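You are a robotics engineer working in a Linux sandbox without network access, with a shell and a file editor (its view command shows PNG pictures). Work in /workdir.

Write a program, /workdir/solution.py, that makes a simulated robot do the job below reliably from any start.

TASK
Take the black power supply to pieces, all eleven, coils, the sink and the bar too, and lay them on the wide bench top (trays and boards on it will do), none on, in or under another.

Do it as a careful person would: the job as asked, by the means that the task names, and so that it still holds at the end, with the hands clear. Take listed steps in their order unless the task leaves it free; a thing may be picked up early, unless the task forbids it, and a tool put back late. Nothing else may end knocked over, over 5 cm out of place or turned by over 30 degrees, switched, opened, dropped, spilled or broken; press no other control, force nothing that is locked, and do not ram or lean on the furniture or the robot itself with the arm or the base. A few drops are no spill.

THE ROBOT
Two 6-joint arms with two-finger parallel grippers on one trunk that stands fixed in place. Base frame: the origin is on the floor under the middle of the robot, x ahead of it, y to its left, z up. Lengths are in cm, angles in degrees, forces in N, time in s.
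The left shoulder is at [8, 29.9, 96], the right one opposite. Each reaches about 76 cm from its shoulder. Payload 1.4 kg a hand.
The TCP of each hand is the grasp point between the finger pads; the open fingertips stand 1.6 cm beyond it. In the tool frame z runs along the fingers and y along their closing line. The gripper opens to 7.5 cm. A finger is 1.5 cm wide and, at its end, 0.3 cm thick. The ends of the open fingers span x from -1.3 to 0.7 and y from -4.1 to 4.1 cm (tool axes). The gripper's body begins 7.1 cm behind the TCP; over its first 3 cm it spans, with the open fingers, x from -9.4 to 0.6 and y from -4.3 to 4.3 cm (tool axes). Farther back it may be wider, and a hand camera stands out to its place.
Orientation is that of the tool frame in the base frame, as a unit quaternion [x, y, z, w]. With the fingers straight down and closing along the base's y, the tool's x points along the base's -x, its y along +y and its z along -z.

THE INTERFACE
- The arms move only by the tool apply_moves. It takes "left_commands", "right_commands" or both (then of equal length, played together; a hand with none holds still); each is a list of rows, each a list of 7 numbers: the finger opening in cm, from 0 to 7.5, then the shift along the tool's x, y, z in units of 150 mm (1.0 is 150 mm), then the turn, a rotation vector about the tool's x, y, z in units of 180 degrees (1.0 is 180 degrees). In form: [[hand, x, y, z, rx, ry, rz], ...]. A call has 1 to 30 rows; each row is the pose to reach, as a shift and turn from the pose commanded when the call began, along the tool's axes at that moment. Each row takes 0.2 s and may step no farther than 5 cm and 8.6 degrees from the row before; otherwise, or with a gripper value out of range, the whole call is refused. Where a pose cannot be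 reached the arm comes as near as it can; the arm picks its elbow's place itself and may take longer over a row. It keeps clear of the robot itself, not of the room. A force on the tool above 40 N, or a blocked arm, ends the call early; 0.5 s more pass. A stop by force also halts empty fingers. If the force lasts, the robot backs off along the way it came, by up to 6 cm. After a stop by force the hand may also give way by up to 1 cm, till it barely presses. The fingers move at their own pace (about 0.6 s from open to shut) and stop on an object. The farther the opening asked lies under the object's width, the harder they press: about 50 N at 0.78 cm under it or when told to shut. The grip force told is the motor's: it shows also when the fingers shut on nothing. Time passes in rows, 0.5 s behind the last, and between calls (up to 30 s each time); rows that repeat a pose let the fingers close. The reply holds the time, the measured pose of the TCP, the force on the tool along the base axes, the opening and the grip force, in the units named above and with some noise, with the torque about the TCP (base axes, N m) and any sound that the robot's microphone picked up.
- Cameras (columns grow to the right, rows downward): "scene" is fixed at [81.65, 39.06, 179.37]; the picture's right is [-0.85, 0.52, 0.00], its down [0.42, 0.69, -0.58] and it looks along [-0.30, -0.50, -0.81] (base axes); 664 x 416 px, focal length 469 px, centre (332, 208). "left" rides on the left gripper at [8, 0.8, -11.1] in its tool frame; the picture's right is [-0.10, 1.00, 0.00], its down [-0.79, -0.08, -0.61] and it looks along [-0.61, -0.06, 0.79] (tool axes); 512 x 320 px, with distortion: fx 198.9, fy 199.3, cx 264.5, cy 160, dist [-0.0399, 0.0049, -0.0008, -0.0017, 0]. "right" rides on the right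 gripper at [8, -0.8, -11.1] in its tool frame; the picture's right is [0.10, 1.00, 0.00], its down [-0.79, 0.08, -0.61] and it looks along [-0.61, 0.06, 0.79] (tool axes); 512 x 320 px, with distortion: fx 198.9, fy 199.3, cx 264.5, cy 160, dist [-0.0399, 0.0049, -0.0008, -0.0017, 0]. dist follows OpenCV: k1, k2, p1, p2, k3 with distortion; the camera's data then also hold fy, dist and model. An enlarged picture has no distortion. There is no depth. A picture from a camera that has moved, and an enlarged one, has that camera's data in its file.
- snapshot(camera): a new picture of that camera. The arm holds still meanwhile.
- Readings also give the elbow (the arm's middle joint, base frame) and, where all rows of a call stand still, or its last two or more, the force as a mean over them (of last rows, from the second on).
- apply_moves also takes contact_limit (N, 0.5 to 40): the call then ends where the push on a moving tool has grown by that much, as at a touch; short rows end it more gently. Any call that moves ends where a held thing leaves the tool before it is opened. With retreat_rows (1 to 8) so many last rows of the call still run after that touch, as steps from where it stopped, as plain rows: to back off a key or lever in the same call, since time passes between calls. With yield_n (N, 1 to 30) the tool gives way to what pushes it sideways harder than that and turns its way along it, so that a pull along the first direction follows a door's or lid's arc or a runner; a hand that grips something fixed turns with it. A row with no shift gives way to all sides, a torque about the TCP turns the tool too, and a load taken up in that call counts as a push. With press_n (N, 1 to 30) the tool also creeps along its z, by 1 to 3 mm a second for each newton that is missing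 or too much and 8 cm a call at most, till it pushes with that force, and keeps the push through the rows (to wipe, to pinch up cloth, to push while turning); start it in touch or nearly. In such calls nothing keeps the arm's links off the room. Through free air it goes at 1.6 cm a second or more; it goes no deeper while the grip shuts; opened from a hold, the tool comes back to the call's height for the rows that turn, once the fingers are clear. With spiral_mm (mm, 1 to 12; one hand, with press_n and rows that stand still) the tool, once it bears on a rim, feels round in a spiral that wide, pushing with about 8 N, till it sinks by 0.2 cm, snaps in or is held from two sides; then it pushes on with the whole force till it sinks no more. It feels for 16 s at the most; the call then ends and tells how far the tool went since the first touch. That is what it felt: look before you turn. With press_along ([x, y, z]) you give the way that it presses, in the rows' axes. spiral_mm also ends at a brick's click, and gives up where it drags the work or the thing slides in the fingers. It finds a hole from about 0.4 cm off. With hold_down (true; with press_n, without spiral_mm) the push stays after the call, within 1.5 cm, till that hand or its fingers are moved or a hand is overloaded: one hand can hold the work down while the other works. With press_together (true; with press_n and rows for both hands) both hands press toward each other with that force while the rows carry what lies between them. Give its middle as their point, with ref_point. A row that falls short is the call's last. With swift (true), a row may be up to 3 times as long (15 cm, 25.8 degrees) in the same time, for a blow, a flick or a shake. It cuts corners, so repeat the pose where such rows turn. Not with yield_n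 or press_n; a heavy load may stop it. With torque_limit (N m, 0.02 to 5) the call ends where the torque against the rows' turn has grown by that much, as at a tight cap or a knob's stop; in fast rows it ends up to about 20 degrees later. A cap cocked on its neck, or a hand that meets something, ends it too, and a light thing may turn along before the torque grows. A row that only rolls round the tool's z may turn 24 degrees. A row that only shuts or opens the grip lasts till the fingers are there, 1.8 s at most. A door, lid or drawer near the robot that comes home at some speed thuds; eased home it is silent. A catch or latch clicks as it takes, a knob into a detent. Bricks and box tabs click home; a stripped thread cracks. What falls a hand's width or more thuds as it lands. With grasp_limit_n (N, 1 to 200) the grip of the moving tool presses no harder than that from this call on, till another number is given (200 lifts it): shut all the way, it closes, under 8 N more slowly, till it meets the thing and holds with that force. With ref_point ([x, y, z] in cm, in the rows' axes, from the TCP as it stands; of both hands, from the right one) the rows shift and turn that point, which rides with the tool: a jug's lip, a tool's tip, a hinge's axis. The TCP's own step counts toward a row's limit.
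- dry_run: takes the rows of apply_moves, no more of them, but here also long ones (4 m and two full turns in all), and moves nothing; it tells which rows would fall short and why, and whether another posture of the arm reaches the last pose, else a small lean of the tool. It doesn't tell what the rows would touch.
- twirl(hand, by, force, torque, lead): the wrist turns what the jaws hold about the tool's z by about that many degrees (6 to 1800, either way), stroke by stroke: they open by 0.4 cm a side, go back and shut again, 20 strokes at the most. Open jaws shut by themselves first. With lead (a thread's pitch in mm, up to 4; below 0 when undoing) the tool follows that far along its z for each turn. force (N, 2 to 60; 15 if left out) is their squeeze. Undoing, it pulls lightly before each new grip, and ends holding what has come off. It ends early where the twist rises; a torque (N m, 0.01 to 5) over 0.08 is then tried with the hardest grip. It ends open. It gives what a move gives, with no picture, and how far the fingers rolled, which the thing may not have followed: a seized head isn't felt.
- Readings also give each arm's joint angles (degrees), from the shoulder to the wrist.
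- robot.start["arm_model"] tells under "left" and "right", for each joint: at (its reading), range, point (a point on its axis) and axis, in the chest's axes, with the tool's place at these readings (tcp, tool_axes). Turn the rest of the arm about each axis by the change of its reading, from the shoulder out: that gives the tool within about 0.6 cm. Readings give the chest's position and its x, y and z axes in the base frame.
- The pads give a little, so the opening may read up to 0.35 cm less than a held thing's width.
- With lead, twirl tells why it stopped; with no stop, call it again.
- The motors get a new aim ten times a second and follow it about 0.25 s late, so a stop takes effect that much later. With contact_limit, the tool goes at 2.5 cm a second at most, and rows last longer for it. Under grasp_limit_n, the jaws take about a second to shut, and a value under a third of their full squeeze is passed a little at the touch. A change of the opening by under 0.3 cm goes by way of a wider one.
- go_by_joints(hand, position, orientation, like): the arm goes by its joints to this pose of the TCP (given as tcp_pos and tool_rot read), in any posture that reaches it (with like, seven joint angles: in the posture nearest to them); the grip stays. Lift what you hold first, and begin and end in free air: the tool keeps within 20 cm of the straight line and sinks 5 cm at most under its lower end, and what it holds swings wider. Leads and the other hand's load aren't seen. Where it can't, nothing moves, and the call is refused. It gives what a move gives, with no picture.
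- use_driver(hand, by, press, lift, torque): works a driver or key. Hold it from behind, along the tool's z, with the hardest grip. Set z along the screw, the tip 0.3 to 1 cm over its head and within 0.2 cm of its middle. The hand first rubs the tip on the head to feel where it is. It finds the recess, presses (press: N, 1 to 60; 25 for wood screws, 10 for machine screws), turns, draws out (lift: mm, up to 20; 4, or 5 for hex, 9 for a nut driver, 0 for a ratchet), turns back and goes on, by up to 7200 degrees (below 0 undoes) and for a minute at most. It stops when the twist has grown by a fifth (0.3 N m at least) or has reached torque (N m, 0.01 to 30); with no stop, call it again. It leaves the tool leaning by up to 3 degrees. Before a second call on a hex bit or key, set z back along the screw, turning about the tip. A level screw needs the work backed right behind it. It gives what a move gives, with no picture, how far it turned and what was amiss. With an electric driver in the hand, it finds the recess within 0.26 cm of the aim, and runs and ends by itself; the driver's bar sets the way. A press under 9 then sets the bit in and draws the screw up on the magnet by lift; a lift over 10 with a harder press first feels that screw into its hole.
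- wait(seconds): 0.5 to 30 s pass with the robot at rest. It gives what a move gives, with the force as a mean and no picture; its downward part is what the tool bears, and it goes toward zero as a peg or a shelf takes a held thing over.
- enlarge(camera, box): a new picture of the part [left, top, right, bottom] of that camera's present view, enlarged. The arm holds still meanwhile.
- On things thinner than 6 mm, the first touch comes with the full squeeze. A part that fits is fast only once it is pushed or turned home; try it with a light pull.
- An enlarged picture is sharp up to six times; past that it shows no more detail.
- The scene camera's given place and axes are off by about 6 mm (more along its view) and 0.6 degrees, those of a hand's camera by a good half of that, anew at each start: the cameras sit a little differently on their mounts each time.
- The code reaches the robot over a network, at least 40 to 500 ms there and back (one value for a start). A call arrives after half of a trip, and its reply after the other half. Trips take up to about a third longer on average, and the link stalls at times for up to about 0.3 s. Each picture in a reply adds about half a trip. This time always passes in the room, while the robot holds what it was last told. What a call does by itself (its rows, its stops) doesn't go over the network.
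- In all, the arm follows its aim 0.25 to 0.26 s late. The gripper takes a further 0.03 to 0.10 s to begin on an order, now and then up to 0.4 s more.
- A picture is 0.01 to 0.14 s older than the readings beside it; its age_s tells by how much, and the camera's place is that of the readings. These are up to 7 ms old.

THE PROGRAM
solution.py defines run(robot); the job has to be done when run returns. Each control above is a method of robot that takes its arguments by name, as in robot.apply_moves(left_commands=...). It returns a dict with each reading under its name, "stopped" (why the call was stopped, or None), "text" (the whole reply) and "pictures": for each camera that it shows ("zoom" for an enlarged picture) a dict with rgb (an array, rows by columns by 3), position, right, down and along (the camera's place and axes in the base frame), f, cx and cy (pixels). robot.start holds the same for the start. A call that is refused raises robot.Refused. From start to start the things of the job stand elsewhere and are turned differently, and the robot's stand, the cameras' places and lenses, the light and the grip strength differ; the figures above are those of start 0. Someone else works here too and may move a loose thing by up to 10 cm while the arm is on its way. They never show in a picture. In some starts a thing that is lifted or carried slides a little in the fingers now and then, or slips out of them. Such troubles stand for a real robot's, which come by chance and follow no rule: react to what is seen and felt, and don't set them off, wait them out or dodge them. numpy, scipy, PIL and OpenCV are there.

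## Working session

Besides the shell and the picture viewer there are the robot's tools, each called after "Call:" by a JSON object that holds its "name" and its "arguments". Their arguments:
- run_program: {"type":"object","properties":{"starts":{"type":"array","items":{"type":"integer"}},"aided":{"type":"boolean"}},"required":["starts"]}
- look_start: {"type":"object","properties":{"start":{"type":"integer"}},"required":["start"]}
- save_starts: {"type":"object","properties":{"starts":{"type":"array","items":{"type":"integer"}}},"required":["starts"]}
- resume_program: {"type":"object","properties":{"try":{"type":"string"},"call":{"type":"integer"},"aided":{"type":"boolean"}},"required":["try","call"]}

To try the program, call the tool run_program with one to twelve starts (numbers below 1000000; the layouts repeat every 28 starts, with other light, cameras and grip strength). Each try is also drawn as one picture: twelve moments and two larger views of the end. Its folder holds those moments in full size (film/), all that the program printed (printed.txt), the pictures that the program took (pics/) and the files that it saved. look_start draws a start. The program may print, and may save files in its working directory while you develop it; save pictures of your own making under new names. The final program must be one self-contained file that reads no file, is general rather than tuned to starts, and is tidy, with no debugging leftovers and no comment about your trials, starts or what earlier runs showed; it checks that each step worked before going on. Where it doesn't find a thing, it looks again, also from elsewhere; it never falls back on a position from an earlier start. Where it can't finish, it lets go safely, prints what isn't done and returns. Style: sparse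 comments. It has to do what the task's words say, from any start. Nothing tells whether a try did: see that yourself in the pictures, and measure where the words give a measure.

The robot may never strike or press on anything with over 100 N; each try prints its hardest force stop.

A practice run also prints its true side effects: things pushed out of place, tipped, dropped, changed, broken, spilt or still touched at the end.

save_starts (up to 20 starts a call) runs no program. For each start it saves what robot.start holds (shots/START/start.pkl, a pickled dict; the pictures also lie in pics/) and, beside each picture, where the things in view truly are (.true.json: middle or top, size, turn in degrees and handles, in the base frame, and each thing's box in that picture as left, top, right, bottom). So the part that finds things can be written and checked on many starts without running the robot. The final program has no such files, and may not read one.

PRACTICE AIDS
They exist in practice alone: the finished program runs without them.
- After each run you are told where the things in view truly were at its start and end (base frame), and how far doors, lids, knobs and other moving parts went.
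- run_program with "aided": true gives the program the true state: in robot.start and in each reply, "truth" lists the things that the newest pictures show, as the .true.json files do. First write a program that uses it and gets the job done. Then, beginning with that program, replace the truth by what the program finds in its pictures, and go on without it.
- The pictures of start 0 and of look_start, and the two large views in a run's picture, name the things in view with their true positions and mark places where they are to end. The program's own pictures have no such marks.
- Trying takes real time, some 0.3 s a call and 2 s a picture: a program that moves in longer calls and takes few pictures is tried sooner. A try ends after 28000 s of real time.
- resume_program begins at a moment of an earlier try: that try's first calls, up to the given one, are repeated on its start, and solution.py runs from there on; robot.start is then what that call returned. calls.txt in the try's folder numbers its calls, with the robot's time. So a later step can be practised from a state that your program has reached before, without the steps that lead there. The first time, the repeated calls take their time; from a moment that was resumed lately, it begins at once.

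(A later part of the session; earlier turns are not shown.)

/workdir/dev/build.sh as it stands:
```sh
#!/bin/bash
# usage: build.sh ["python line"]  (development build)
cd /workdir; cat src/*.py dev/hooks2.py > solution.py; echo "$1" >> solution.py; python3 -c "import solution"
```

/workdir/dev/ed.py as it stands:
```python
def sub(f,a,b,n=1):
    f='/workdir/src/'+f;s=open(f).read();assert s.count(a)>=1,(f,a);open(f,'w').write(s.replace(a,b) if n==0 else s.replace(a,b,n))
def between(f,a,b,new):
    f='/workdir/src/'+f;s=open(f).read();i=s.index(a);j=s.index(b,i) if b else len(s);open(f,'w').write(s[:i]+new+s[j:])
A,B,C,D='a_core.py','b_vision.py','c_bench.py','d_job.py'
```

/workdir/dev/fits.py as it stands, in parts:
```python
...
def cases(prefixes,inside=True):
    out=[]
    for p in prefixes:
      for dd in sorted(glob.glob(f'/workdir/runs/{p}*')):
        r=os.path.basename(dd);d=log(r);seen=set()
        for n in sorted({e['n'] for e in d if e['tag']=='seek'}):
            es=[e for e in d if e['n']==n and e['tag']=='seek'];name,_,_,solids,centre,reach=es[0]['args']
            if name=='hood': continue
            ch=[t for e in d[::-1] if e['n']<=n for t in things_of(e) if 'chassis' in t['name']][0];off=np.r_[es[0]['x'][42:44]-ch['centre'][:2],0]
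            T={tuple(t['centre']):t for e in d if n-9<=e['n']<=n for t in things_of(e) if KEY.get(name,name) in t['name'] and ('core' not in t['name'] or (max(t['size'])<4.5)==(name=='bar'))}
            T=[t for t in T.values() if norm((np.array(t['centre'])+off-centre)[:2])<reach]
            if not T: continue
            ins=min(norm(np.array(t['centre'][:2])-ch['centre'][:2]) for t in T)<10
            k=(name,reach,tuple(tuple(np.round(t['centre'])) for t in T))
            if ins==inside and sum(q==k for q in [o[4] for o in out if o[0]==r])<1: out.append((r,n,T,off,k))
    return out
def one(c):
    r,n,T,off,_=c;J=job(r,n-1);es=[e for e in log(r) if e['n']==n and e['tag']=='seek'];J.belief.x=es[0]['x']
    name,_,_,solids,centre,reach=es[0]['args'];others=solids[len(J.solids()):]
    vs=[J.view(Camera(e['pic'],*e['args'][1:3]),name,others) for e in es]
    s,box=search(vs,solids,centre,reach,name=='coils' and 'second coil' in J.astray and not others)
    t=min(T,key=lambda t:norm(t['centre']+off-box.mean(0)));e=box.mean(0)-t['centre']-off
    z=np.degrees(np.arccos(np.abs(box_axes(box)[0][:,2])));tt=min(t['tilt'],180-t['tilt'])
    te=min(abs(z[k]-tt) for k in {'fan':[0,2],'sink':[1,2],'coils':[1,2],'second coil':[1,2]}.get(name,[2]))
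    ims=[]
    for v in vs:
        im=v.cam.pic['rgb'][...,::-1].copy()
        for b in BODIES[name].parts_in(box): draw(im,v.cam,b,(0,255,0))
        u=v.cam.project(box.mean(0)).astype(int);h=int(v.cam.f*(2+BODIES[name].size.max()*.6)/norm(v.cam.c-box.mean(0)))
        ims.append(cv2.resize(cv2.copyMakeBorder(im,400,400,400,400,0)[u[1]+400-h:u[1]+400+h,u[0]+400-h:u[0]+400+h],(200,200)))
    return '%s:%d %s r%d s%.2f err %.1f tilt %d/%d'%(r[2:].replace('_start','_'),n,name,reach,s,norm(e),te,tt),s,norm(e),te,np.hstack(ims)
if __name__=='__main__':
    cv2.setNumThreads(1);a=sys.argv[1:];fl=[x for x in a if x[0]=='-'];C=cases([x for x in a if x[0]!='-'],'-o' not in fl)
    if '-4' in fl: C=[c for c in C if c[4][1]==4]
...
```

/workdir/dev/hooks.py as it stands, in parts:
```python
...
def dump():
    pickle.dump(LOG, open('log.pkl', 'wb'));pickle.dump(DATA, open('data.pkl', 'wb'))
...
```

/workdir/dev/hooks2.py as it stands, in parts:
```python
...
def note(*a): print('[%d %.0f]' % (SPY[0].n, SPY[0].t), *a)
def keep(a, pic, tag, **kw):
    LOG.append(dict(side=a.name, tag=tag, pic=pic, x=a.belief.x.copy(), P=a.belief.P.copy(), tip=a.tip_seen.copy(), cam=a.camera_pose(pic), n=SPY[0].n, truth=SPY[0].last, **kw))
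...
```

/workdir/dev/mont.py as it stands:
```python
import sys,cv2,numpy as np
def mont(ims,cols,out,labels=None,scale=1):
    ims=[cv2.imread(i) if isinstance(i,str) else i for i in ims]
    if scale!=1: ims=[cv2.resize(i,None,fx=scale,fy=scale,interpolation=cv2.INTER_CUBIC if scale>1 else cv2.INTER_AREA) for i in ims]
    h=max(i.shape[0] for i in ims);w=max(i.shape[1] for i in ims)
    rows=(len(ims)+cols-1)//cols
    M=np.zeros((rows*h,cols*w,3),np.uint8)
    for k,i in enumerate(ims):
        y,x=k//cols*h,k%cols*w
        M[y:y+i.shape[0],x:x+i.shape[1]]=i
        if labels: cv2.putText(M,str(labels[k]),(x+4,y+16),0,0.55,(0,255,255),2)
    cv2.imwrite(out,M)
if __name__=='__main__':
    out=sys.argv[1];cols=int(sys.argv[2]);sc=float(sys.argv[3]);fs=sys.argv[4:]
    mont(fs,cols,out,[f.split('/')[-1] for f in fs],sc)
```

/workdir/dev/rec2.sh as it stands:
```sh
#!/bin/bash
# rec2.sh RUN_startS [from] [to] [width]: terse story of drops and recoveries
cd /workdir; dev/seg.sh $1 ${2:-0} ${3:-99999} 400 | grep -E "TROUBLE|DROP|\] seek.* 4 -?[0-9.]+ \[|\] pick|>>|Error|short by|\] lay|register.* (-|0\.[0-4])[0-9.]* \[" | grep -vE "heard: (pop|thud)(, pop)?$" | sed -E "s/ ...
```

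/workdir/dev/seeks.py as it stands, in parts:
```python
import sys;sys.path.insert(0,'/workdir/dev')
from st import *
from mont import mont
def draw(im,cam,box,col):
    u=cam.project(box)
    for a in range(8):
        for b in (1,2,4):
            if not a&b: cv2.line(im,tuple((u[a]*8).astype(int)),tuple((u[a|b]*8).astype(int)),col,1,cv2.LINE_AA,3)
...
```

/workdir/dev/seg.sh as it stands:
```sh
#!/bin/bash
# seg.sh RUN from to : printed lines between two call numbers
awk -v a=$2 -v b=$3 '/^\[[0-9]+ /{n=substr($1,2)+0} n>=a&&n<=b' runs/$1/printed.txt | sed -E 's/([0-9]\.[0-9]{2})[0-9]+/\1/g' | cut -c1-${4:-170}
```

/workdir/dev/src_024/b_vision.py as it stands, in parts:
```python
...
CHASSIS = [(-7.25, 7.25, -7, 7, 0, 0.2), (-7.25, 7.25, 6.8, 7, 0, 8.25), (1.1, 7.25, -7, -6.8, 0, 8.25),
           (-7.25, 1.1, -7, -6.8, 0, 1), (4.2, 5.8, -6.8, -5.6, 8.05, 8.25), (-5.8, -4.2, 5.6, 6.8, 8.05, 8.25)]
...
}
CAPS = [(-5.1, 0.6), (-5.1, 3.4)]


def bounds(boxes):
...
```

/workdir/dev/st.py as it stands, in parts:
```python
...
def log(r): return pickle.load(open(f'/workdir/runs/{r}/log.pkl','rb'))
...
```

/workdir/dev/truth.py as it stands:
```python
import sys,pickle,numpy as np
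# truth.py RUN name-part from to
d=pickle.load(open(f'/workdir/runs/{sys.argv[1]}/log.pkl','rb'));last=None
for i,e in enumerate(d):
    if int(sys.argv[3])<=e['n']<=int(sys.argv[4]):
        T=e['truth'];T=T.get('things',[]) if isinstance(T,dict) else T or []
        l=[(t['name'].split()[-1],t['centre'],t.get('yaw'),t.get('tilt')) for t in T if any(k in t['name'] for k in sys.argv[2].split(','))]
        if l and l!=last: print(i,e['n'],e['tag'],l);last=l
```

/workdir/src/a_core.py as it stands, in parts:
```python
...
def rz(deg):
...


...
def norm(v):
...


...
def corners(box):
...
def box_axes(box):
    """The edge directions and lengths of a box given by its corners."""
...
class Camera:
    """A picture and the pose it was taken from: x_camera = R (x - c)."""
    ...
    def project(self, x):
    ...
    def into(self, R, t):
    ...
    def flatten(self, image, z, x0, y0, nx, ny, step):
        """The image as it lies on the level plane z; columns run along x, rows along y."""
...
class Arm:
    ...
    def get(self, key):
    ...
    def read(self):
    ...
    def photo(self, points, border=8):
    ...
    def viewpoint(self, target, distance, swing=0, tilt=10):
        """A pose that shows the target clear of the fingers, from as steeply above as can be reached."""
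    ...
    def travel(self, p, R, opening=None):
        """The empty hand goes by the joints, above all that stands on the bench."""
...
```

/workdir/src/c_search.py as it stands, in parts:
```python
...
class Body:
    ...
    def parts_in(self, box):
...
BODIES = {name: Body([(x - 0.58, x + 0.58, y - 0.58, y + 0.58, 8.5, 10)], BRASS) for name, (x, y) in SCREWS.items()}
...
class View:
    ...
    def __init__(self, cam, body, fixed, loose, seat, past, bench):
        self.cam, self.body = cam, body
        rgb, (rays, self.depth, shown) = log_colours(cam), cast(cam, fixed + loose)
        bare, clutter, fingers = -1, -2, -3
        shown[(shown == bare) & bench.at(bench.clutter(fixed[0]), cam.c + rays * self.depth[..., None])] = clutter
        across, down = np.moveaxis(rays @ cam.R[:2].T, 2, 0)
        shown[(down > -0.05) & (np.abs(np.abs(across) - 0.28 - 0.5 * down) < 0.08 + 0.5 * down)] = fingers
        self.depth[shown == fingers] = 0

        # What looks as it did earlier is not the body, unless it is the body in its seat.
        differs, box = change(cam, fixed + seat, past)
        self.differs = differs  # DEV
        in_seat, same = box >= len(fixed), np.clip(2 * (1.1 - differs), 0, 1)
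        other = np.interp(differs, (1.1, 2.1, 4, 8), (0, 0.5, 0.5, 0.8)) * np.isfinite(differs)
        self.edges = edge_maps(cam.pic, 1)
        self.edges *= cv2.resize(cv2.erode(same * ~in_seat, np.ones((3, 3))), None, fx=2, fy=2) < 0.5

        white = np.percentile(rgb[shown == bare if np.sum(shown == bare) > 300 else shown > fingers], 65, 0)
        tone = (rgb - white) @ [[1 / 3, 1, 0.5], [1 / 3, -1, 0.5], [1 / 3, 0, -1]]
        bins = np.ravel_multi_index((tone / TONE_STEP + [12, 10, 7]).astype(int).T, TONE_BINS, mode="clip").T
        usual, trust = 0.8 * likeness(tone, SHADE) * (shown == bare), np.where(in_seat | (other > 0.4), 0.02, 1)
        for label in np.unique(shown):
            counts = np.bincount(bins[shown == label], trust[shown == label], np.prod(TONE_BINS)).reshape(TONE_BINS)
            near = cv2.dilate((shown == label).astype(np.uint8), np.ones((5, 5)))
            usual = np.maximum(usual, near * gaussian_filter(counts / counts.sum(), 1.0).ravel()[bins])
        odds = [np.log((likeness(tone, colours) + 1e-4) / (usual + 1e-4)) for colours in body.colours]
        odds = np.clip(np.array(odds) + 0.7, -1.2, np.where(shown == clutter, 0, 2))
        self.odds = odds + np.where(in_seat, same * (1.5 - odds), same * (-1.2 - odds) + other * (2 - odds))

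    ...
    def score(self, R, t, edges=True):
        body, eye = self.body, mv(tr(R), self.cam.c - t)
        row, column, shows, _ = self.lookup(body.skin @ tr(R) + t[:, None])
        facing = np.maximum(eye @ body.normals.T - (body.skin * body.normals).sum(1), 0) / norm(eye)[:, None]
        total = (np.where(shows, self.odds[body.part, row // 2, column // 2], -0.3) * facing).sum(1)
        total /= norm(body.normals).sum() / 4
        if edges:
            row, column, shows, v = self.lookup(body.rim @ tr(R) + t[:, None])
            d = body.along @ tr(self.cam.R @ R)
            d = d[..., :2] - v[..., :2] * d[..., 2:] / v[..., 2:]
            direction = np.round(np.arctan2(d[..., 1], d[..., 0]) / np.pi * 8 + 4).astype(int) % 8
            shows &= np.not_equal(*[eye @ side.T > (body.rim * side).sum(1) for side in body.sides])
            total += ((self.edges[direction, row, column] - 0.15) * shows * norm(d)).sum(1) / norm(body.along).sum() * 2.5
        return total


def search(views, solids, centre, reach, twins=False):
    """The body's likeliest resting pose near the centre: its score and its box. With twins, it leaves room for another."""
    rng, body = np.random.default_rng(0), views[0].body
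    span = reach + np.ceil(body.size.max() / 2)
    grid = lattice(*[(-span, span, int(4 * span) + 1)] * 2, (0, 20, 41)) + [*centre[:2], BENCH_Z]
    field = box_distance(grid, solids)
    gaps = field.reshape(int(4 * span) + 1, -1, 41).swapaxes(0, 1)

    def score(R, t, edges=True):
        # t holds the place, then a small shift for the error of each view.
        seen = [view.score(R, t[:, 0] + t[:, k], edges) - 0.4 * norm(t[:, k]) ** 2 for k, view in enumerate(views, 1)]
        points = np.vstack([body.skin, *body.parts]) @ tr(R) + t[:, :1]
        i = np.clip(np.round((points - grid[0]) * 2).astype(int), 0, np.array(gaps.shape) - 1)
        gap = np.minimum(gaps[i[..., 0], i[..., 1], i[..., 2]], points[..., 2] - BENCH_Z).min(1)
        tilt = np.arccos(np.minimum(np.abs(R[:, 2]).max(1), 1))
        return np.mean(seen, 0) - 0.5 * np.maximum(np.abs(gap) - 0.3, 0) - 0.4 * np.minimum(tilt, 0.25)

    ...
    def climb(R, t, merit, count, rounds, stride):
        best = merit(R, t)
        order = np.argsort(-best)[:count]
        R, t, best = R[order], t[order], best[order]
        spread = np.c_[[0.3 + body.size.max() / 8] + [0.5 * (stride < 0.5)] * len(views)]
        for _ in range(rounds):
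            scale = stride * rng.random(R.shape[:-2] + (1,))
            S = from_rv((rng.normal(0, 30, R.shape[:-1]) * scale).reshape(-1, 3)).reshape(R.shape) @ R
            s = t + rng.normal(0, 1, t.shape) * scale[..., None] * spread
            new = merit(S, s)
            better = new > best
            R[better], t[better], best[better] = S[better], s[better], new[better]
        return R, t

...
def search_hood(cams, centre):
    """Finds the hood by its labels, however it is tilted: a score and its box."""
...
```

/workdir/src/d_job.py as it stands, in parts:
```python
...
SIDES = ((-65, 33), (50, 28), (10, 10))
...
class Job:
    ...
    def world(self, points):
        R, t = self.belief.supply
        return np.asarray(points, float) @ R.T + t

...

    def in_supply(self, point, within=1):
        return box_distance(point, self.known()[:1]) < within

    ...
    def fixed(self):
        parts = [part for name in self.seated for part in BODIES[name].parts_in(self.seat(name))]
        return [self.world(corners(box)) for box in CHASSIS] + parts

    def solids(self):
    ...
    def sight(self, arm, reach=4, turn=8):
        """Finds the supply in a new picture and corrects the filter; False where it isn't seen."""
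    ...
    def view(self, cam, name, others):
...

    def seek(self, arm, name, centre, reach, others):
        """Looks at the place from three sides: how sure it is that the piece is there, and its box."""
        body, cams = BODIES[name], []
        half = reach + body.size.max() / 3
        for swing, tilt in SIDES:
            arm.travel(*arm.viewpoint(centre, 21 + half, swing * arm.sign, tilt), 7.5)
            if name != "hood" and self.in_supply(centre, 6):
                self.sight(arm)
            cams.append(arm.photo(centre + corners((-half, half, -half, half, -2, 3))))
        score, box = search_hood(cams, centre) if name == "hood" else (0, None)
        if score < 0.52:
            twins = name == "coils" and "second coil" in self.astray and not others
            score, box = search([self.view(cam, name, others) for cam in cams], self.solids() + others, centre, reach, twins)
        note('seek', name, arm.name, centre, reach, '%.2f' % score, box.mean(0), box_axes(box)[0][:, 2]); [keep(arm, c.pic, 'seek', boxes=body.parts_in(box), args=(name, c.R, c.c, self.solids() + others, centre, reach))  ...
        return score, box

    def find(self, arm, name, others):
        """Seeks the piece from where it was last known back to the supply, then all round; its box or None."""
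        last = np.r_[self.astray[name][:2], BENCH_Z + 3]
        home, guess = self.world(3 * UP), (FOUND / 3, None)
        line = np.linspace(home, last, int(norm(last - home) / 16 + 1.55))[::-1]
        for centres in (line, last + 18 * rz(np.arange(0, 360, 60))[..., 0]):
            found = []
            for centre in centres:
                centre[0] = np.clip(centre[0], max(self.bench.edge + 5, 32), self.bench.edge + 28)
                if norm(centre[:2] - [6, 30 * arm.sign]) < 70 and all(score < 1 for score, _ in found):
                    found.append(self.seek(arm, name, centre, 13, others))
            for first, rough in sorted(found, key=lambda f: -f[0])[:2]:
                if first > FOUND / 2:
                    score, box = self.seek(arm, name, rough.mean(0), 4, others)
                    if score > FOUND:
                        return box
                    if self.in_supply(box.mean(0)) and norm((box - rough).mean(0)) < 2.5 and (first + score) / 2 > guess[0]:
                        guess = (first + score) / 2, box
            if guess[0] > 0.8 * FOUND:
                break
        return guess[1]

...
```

```bash
cd /workdir && dev/rec2.sh 025_start22 180 760 90; echo; dev/rec2.sh 025_start14 180 1150 90; python3 dev/seeks.py 3 0.8 025_start9:624,563 025_start22:251 >/dev/null; python3 dev/truth.py 025_start9 "choke coil" 440 640 | cut -c1-150
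```

```text
183 lay hood |223 DROP fan |225 ! it slipped w 0.0 0.0|249 seek fan 1.8 [49.1 14.1 80.0] [0.3 0.9 0.2]|250 ! it cannot be got at w 7.4 0.0|272 seek fan 1.8 [49.2 14.4 79.5] [-0.3 0.9 -0.2]|273 ! it cannot be got at w 7.4 1.41|294 seek fan 1.8 [49.3 14.3 80.1] [-0.1 0.8 0.5]|295 ! it cannot be got at w 7.4 1.41|316 seek fan 1.8 [49.4 14.3 79.7] [0.2 -0.9 -0.2]|317 ! it cannot be got at w 7.4 1.41|338 seek fan 1.8 [49.5 14.1 79.5] [0.0 0.9 -0.4]|339 ! it cannot be got at w 7.4 1.41|360 seek fan 1.8 [49.3 14.1 80.2] [-0.4 0.9 0.0]|392 DROP bar |394 ! it slipped w 0.0 0.0|419 seek bar 0.8 [47.3 7.1 82.2] [-0.2 0.1 0.9]|420 pick bar -7.3 pad [0.3 1.0 0.2] along [-0.1 -0.5 -0.8] close [0.3 0.7 -0.5] 1.4 5.5|430 >> heard: snap|430 ! the grip missed w 0.0 0.0|454 seek bar 0.7 [48.0 6.0 81.6] [0. 0 1.]|487 lay bar |509 DROP sink |511 ! it slipped w 0.0 0.01|536 seek sink 0.5 [53.1 5.6 79.1] [0.0 0 1.]|568 lay sink |591 DROP coils |593 ! it slipped w 0.0 0.02|617 seek coils 1.0 [52.1 5.5 77.1] [0.9 0 0.0]|635 seek second coil 1.4 [47.9 -1.6 77.9] [0.0 0 1.]|636 pick second coil 0 pad [-1. 0 1.0] along [0.2 0.0 -0.9] close [0 1. 0.0] 2.4 3.8|648 lay second coil |674 seek coils 1.2 [51.1 5.8 79.0] [0 0.5 0.8]|675 pick coils -2.3 pad [0 -0.4 2.4] along [0.0 -0.3 -0.9] close [1. 0.0 0.0] 2.4 3.8|687 lay coils |728 lay core |729 DROP core |731 ! it slipped w 0.0 0.02|755 seek core 0.2 [49.7 12.9 80.9] [0.0 0.0 -1.]|

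183 lay hood |223 DROP fan |225 ! it slipped w 0.0 0.0|250 seek fan 1.2 [40.8 4.0 80.5] [0 0 1.]|251 pick fan 1.6 pad [0. 0. 0.] along [0 -0.1 -0.9] close [0.9 -0.1 0] 2.3 3.7|262 lay fan |304 lay bar |305 DROP bar |307 ! it slipped w 0.0 0.01|332 seek bar 0.7 [37.4 2.0 76.8] [0.0 1. 0]|333 pick bar -4.7 pad [0.0 0 1.] along [0 -0.2 -0.9] close [1. 0. 0] 1.4 2.8|344 lay bar |383 lay sink |384 DROP sink |386 ! it slipped w 0.0 0.01|410 seek sink 1.0 [48.5 -6.0 77.4] [1. 0.0 0.0]|411 ! it cannot be got at w 7.4 0.01|433 seek sink 1.0 [49.2 -5.8 77.5] [-1. 0 0]|434 ! it cannot be got at w 7.4 1.4|455 seek sink 1.0 [48.3 -5.8 77.5] [1. 0 0.0]|456 ! it cannot be got at w 7.4 1.4|477 seek sink 0.9 [49.5 -6.4 77.1] [-1. 0.0 0]|478 ! it cannot be got at w 7.4 1.4|499 seek sink 0.9 [48.1 -5.6 77.6] [-1. 0 0.0]|500 ! it cannot be got at w 7.4 1.4|521 seek sink 1.4 [47.8 -5.7 78.1] [0.9 0.2 0]|553 DROP coils |555 ! it slipped w 0.0 0.02|580 seek coils 0.3 [41.5 -3.3 80.9] [0.1 0.9 0.0]|635 pick coils -1.9 pad [0 -0.1 1.6] along [0.3 0.0 -0.9] close [0.1 0.9 0.1] 2.4 3.8|644 ! the grip missed w 0.0 0.02|668 seek coils 0.6 [41.4 -3.0 79.3] [0.0 0 1.]|697 >> heard: snap, snap|701 lay coils |727 ! it does not come loose w 3.5 0.0|785 ! it does not come loose w 3.5 0.0|843 ! it does not come loose w 3.5 0.01|900 ! it does not come loose w 3.5 0.0|954 lay core |955 DROP core |957 ! it slipped w 0.0 0.0|981 seek core 1.6 [39.9 2.2 78.0] [1. 0 0]|982 pick core 1.0 pad [0. 0 1.1] along [0 0. -1.] close [-0.4 0.8 0.0] 2.2 3.6|994 >> stopped in row 8 (left hand): the held thing the tool|994 ! it slipped w 0.0 0.0|1019 seek core 1.6 [42.1 1.1 78.3] [0.0 -1. 0.]|1066 DROP board |1068 ! it slipped w 0.0 0.0|1093 seek board 1.2 [45.6 1.6 78.2] [0.0 0.0 1.]|1094 pick board 1.2 pad [0. 0 0] along [0.0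 0 -1.] close [-0.9 0.3 0] 3.2 4.6|1100 short by [0.0 0.0 2.4]|1101 ! something is in the hands way w 4.5 0.0|1124 seek board 1.3 [46.4 1.1 77.8] [0. 0 1.]|1125 pick board 1.3 pad [0 0 0] along [-0.1 -0.2 -0.9] close [0.9 -0.3 0] 3.2 4.6|1131 short by [0.3 0.4 1.9]|1132 ! something is in the hands way w 4.6 1.39|
100 451 sight [('coil', [44.6, 1.3, 79.3], -103.0, 0), ('coil', [44.0, -1.2, 79.3], -103.0, 0)]
104 480 sight [('coil', [47.6, 0.8, 80.1], -98.0, 90), ('coil', [47.1, -1.7, 80.1], -98.0, 86)]
129 522 short [('coil', [47.5, 0.8, 80.1], -98.0, 90), ('coil', [47.7, -2.1, 80.3], -102.0, 104)]
130 529 sight [('coil', [47.6, 0.8, 80.1], -98.0, 90), ('coil', [47.1, -1.7, 80.1], -102.0, 84)]
155 582 register [('coil', [48.0, 47.1, 77.8], -39.0, 90)]
156 586 sight [('coil', [47.3, -0.9, 79.0], -85.0, 82)]
```

```bash
cd /workdir && cat > dev/crops.py <<'E'
import sys;sys.path.insert(0,'/workdir/dev')
from seeks import *
# crops.py RUN:n,n ... : the three views of each seek, cut round the supply/piece
ims=[];lab=[]
for a in sys.argv[1:]:
    r,ns=a.split(':');d=log(r)
    for n in map(int,ns.split(',')):
        row=[]
        for e in [e for e in d if e['n']==n and e['tag']=='seek']:
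            cam=Camera(e['pic'],*e['args'][1:3]);im=e['pic']['rgb'][...,::-1].copy();c=np.vstack(e['boxes']).mean(0)
            for b in e['boxes']: draw(im,cam,b,(0,255,0))
            u=cam.project(c).astype(int);h=int(cam.f*7/norm(cam.c-c))
            row.append(cv2.resize(cv2.copyMakeBorder(im,400,400,400,400,0)[u[1]+400-h:u[1]+400+h,u[0]+400-h:u[0]+400+h],(290,290),interpolation=cv2.INTER_CUBIC))
        ims.append(np.hstack(row));lab.append(f'{r} {n} {e["args"][0]}')
mont(ims,2,'/workdir/viz/a.png',lab,1)
E
python3 dev/crops.py 025_start9:496,514,563,624 025_start22:249,617,755 025_start14:410,580,668;  python3 dev/truth.py 025_start22 "fan" 220 260 | cut -c1-150; python3 dev/truth.py 025_start14 "sink" 380 420 | cut -c1-150;python3 dev/truth.py 025_start22 "steel core" 720 760 | cut -c1-150
```

```text
30 233 sight [('fan', [49.7, 14.0, 80.0], -92.0, 56)]
76 394 sight [('sink', [46.1, -5.1, 78.9], -133.0, 73)]
221 739 sight [('core', [46.5, 6.0, 77.8], -10.0, 92)]
```

View /workdir/viz/a.png

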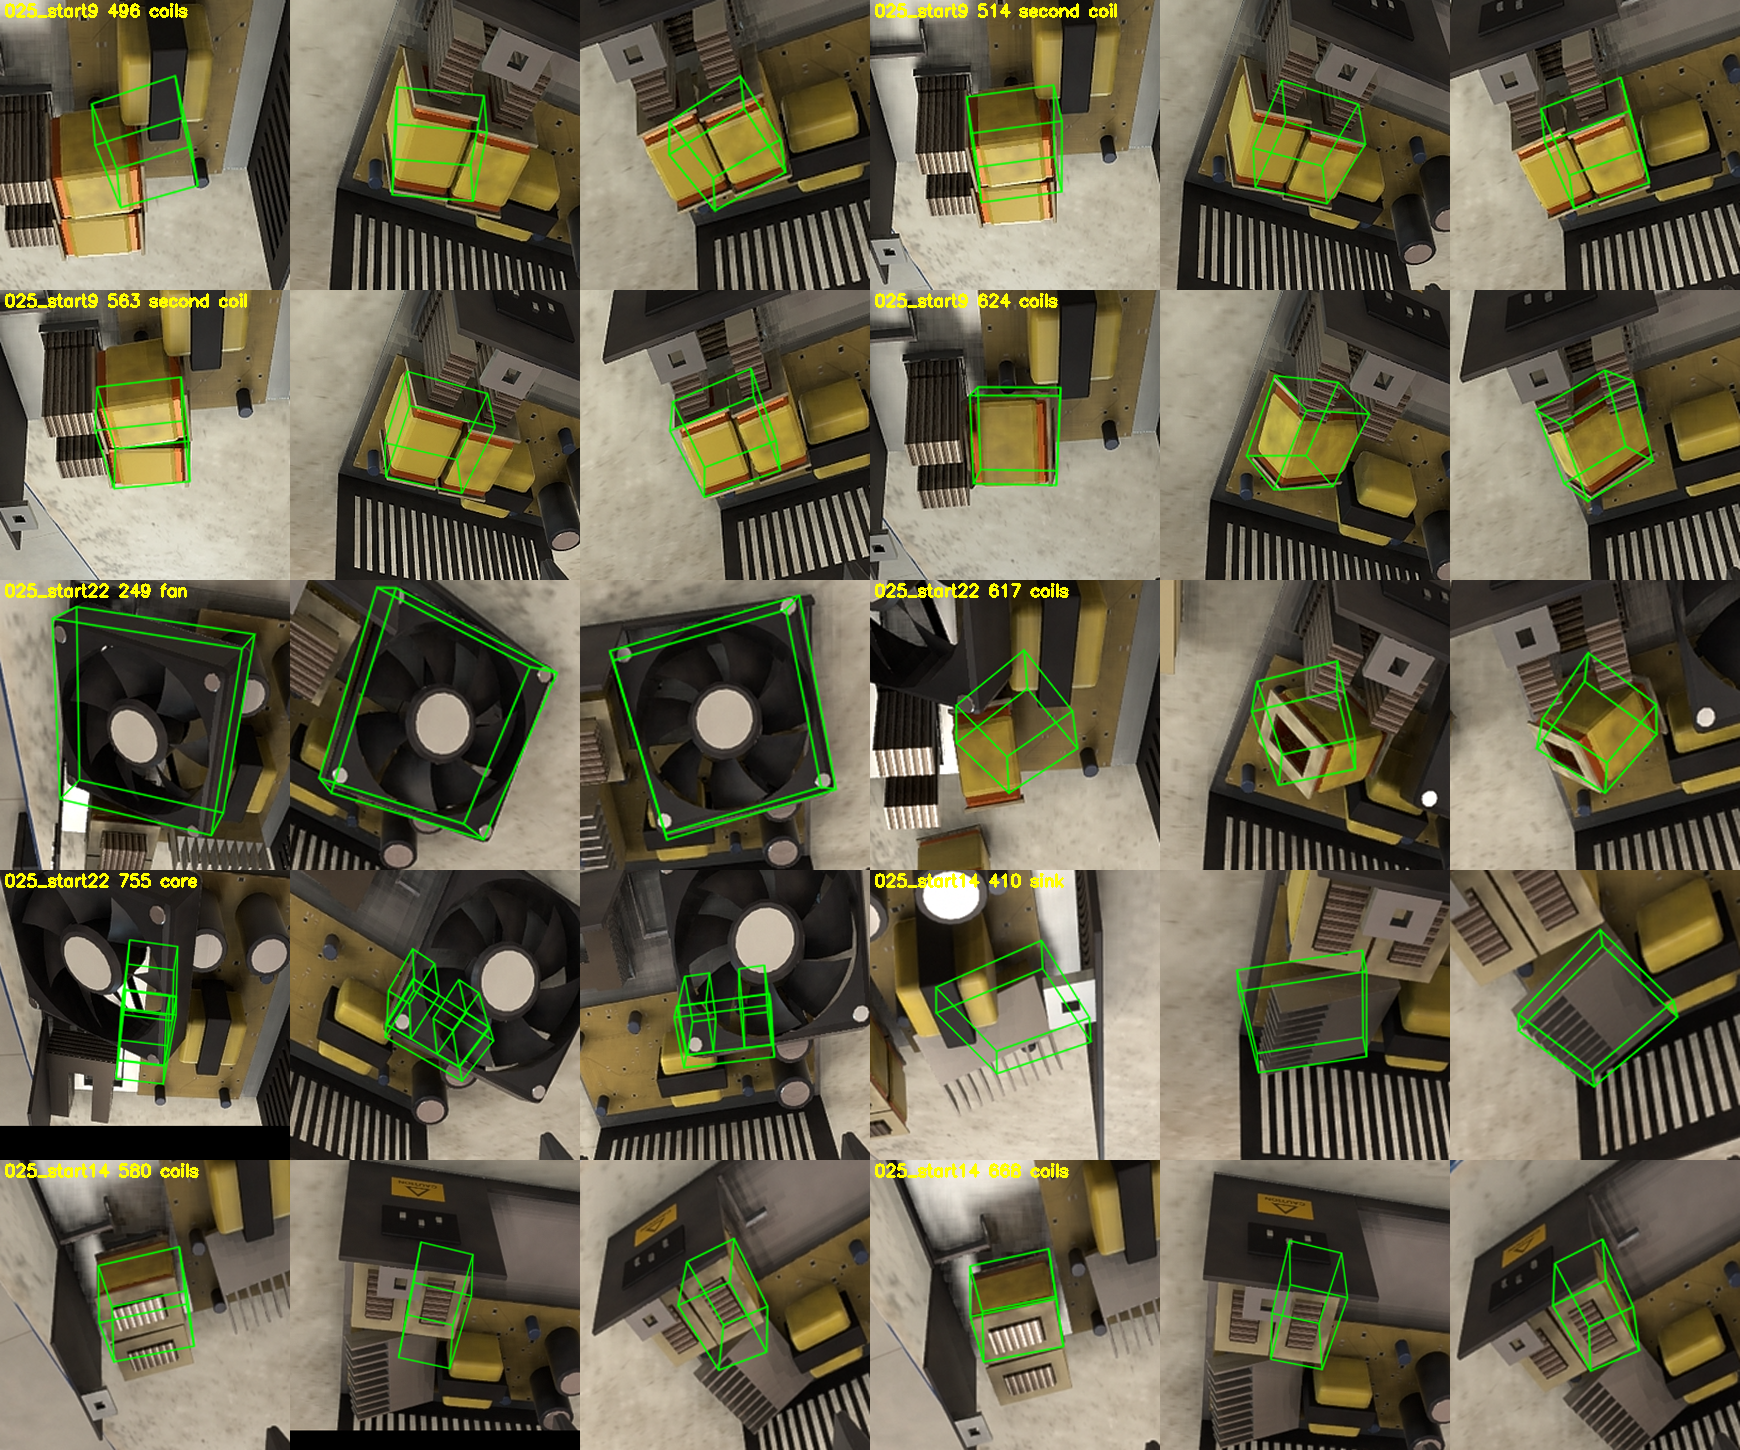

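```bash
cd /workdir && python3 - <<'E'
import sys;sys.path.insert(0,'dev')
from st import *
from mont import mont
es=[e for e in log('025_start1') if e['tag']=='sight' and e['todo']==['board'] and e['side']=='left']
print(len(es));ims=[];lab=[]
for e in (es[1],es[2],es[-6],es[-5]):
    cam=Camera(e['pic'],*e['seen']);im,_=cam.flatten(e['pic']['rgb'][...,::-1].copy(),2.3,-8,-4,800,550,.02)
    for x in range(-8,9): cv2.line(im,((x+8)*50,0),((x+8)*50,550),(255,255,255) if x%2 else (0,0,255),1)
    for y in range(-4,8): cv2.line(im,(0,(y+4)*50),(800,(y+4)*50),(255,255,255) if y%2 else (0,0,255),1)
    ims.append(im);lab.append(str(cam.c.round(1)))
mont(ims,2,'viz/a.png',lab,.9)
E
```

```text
12
```

View /workdir/viz/a.png

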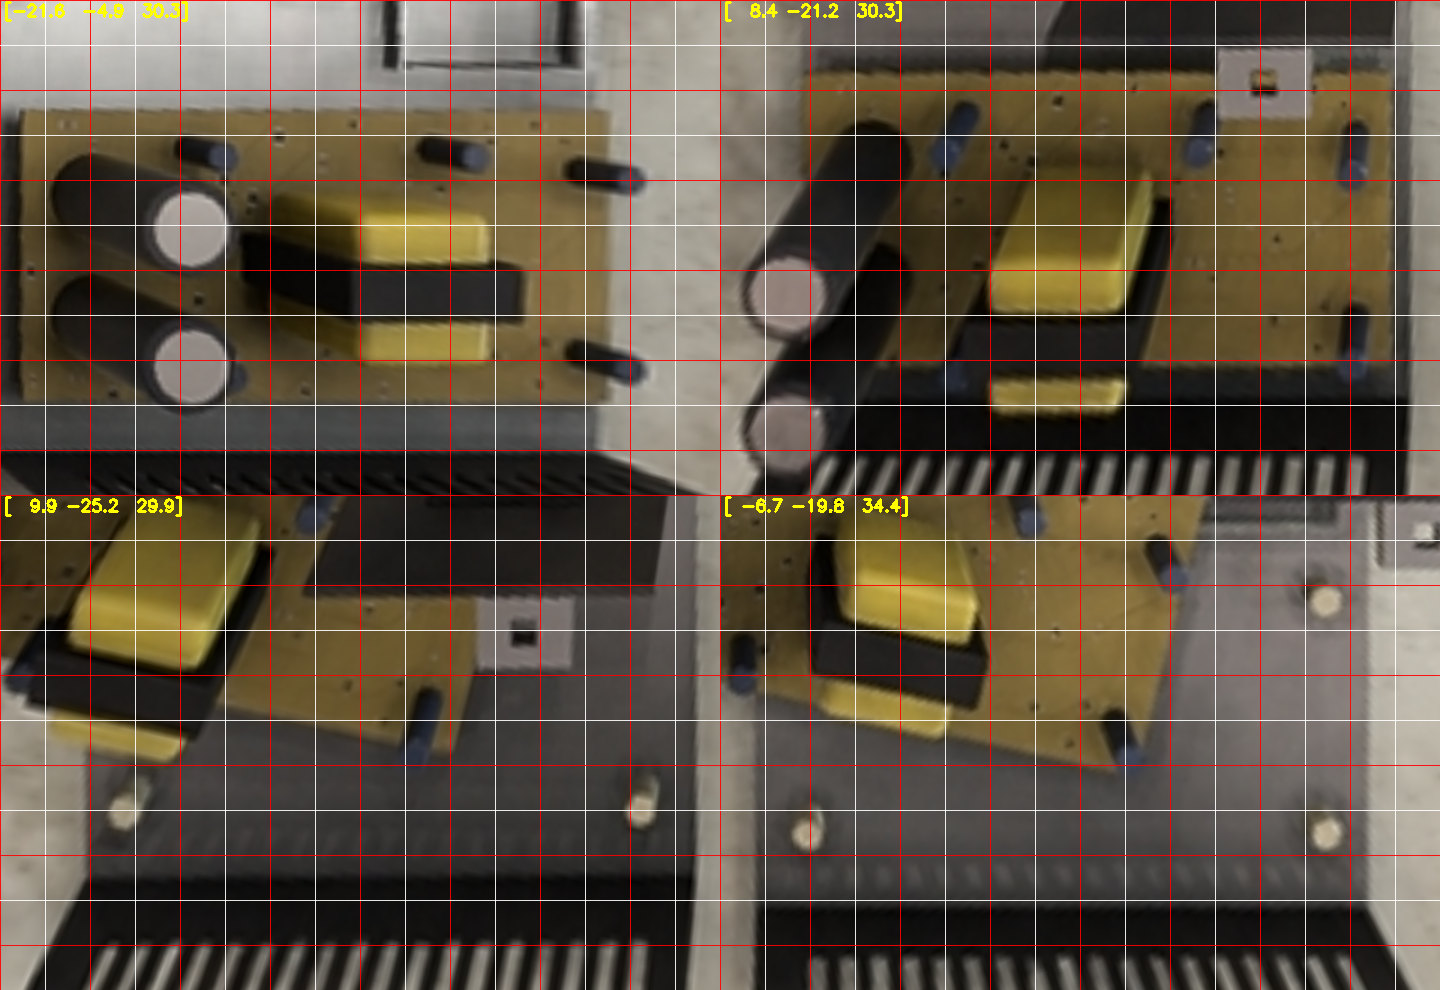

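```bash
cd /workdir && cat > /tmp/e5.py <<'E'
import sys;sys.path.insert(0,'/workdir/dev')
from ed import *
sub(B,'CAPS = [(-5.1, 0.6), (-5.1, 3.4)]','''CAPS = [(-5.1, 0.6), (-5.1, 3.4)]
SMALL_CAPS = [(x - 0.28, x + 0.28, y - 0.28, y + 0.28, 1, 2.25)
              for x, y in ((-3, -0.5), (2.6, -0.55), (6, 0), (6, 4.2), (-2.8, 4.4))]''')
sub(D,'return [self.world(corners(box)) for box in CHASSIS] + parts','return [self.world(corners(box)) for box in CHASSIS + SMALL_CAPS * ("board" in self.seated)] + parts')
S='c_search.py'
sub(S,'''        self.odds = odds + np''','''        self.seated = same[in_seat & np.isfinite(differs)]
        self.odds = odds + np''')
sub(S,'def search(views, solids, centre, reach, twins=False):','import os;ENV=lambda k,v:float(os.environ.get(k,v))  # DEV\ndef search(views, solids, centre, reach, play, twins):')
sub(S,'- 0.4 * norm(t[:, k]) ** 2 for','- 0.4 * norm(t[:, k] / play) ** 2 for')
sub(S,'[0.5 * (stride < 0.5)]','[0.5 * play * (stride < 0.5)]')
sub(S,'- 0.5 * np.maximum(np.abs(gap) - 0.3, 0) - 0.4 * np.minimum(tilt, 0.25)','- np.maximum(ENV("UPW",.5) * (gap - 0.3), ENV("DNW",.5) * (-gap - 0.3)).clip(0) - 0.4 * np.minimum(tilt, 0.25)')
sub(S,'norm(body.along).sum() * 2.5','norm(body.along).sum() * ENV("EW",2.5)')
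between(D,'    def seek(self','    def find(self','''    def seek(self, arm, name, centre, reach, others):
        """Looks at the place from three sides: how sure it is that the piece is there, and its box."""
        body, cams = BODIES[name], []
        half, beside = reach + body.size.max() / 3, name != "hood" and self.in_supply(centre, 6)
        for swing, tilt in SIDES:
            arm.travel(*arm.viewpoint(centre, 21 + half, swing * arm.sign, tilt), 7.5)
            tied = beside and self.sight(arm)
            cams.append((arm.photo(centre + corners((-half, half, -half, half, -2, 3))).into(*self.belief.supply), tied))
        cams, play = [self.from_supply(cam) for cam, _ in cams], 0.35 if all(tied for _, tied in cams) else 1
        score, box = search_hood(cams, centre) if name == "hood" else (0, None)
        if score < 0.52:
            views = [self.view(cam, name, others) for cam in cams]
            twins = name == "coils" and "second coil" in self.astray and not others
            score, box = search(views, self.solids() + others, centre, reach, play, twins)
        note('seek', name, arm.name, centre, reach, '%.2f' % score, box.mean(0), box_axes(box)[0][:, 2]); [keep(arm, c.pic, 'seek', boxes=body.parts_in(box), args=(name, c.R, c.c, self.solids() + others, centre, reach), play=play) for c in cams]  # DEV
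        return score, box

''')
sub(D,'''        R, t = self.belief.supply
        past = [(old.into(R.T, -t @ R), [''','''        past = [(self.from_supply(old), [''')
sub(D,'''    def in_supply(''','''    def from_supply(self, cam):
        R, t = self.belief.supply
        return cam.into(R.T, -t @ R)

    def in_supply(''')
s=open('/workdir/dev/fits.py').read()
s=s.replace("""others=solids[len(J.solids()):]
    vs=[J.view(Camera(e['pic'],*e['args'][1:3]),name,others) for e in es]
    s,box=search(vs,solids,centre,reach,name""","""others=solids[len(J.solids())-5*('play' not in es[0] and 'board' in J.seated):]
    cams=[Camera(e['pic'],*e['args'][1:3]) for e in es];play=es[0].get('play',1)
    si=[e for e in d if n-9<e['n']<n and e['tag']=='sight']
    if 'play' not in es[0] and len(si)==3:
        play=.35
        cams=[J.from_supply(c.into(rz(e['x'][44]),np.r_[e['x'][42:44],76])) for c,e in zip(cams,si[1:]+es[:1])]
    if play<1: play=float(os.environ.get('PLAY',play))
    f='/tmp/views/%s_%d.pkl'%(r,n)
    if os.path.exists(f): vs=pickle.load(open(f,'rb'))
    else:
        vs=[J.view(c,name,others) for c in cams];pickle.dump(vs,open(f,'wb'))
    s,box=search(vs,J.solids()+others,centre,reach,play,name""")
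s=s.replace("es=[e for e in log(r) if e['n']==n and e['tag']=='seek'];J.b","d=log(r);es=[e for e in d if e['n']==n and e['tag']=='seek'];J.b")
s=s.replace("if ins==inside and","if not job(r,n-1).missing and ins==inside and")
s=s.replace("return '%s:%d %s r%d s%.2f err %.1f tilt %d/%d'%(r[2:].replace('_start','_'),n,name,reach,s,norm(e),te,tt)","return '%s:%d %s s%.1f e%.1f t%d/%d q%.2f'%(r[2:].replace('_start','_'),n,name[:4],s,norm(e),te,tt,np.mean(np.concatenate([v.seated for v in vs]+[[0]])))")
s=s.replace("C=cases([x for x in a if x[0]!='-'],'-o' not in fl)","key='/tmp/views/c_'+'_'.join(x for x in a if x[0]!='-' or x=='-o');C=pickle.load(open(key,'rb')) if os.path.exists(key) else cases([x for x in a if x[0]!='-'],'-o' not in fl);pickle.dump(C,open(key,'wb'))")
open('/workdir/dev/fits.py','w').write(s)
E
python3 /tmp/e5.py; dev/build.sh ""; mkdir -p /tmp/views; export OMP_NUM_THREADS=1 OPENBLAS_NUM_THREADS=1; time python3 dev/fits.py 024 025 -4
```

```text
4_14:454 core s0.9 e0.2 t8/52 q0.03 | 4_14:485 core s0.7 e0.2 t7/61 q0.03 | 4_18:309 sink s0.8 e0.2 t0/0 q0.32 | 4_18:480 boar s2.4 e0.6 t2/8 q0.01 | 4_2:350 coil s1.4 e1.6 t0/90 q0.00 | 4_2:368 seco s1.3 e0.4 t0/90 q0.01 | 4_22:383 sink s1.3 e0.1 t3/35 q0.08 | 4_5:308 sink s1.1 e0.1 t2/24 q0.01 | 4_9:251 fan s1.8 e0.4 t2/51 q0.02 | 5_1:414 sink s0.8 e0.2 t1/0 q0.30 | 5_1:495 coil s2.1 e4.9 t0/90 q0.00 | 5_1:513 seco s2.1 e0.4 t12/76 q0.01 | 5_1:629 core s1.6 e0.4 t0/89 q0.00 | 5_1:710 boar s2.3 e0.3 t0/2 q0.01 | 5_14:250 fan s1.2 e0.2 t1/6 q0.37 | 5_14:410 sink s0.9 e1.1 t16/73 q0.05 | 5_14:1260 core s0.6 e2.4 t6/90 q0.30 | 5_14:1329 core s0.8 e3.4 t0/90 q0.30 | 5_22:249 fan s1.9 e0.5 t10/56 q0.02 | 5_22:1122 fan s2.0 e0.7 t0/89 q0.06 | 5_22:1149 core s0.9 e0.5 t0/90 q0.21 | 5_9:251 fan s1.8 e0.2 t7/51 q0.02 | 5_9:411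 sink s0.6 e0.4 t2/0 q0.20 | 5_9:496 coil s1.3 e1.4 t25/90 q0.00 | 5_9:514 seco s1.0 e0.5 t2/90 q0.01 | 5_9:602 coil s1.3 e0.4 t4/82 q0.00 | 5_9:943 coil s0.6 e0.1 t5/84 q0.09
n 27 score 1.31 err 0.64 tilt 4.6 bad 7
real	3m26.854s
user	5m54.652s
sys	0m8.251s
```

```bash
cd /workdir && export OMP_NUM_THREADS=1 OPENBLAS_NUM_THREADS=1; time UPW=.25 DNW=1 python3 dev/fits.py 024 025 -4 -q;  UPW=.25 DNW=1 EW=4.5 python3 dev/fits.py 024 025 -4 -q
```

```text
5_14:410 sink s0.8 e1.3 t15/73 q0.05 | 5_14:1260 core s0.6 e3.7 t0/90 q0.30 | 5_14:1329 core s0.8 e3.1 t1/90 q0.30 | 5_9:496 coil s1.2 e1.3 t0/90 q0.00 | 5_9:514 seco s1.1 e1.7 t30/86 q0.01
n 27 score 1.34 err 0.54 tilt 4.4 bad 5
5_1:495 coil s2.4 e4.9 t1/90 q0.00 | 5_1:513 seco s2.4 e0.6 t12/76 q0.01 | 5_14:410 sink s1.0 e0.9 t0/73 q0.05 | 5_14:1260 core s0.7 e2.5 t8/90 q0.30 | 5_14:1329 core s0.9 e3.6 t0/90 q0.30 | 5_9:496 coil s1.3 e1.1 t18/90 q0.00 | 5_9:514 seco s1.4 e1.8 t34/90 q0.01
n 27 score 1.55 err 0.54 tilt 4.4 bad 7
real	1m40.860s
user	2m56.911s
sys	0m5.683s
```

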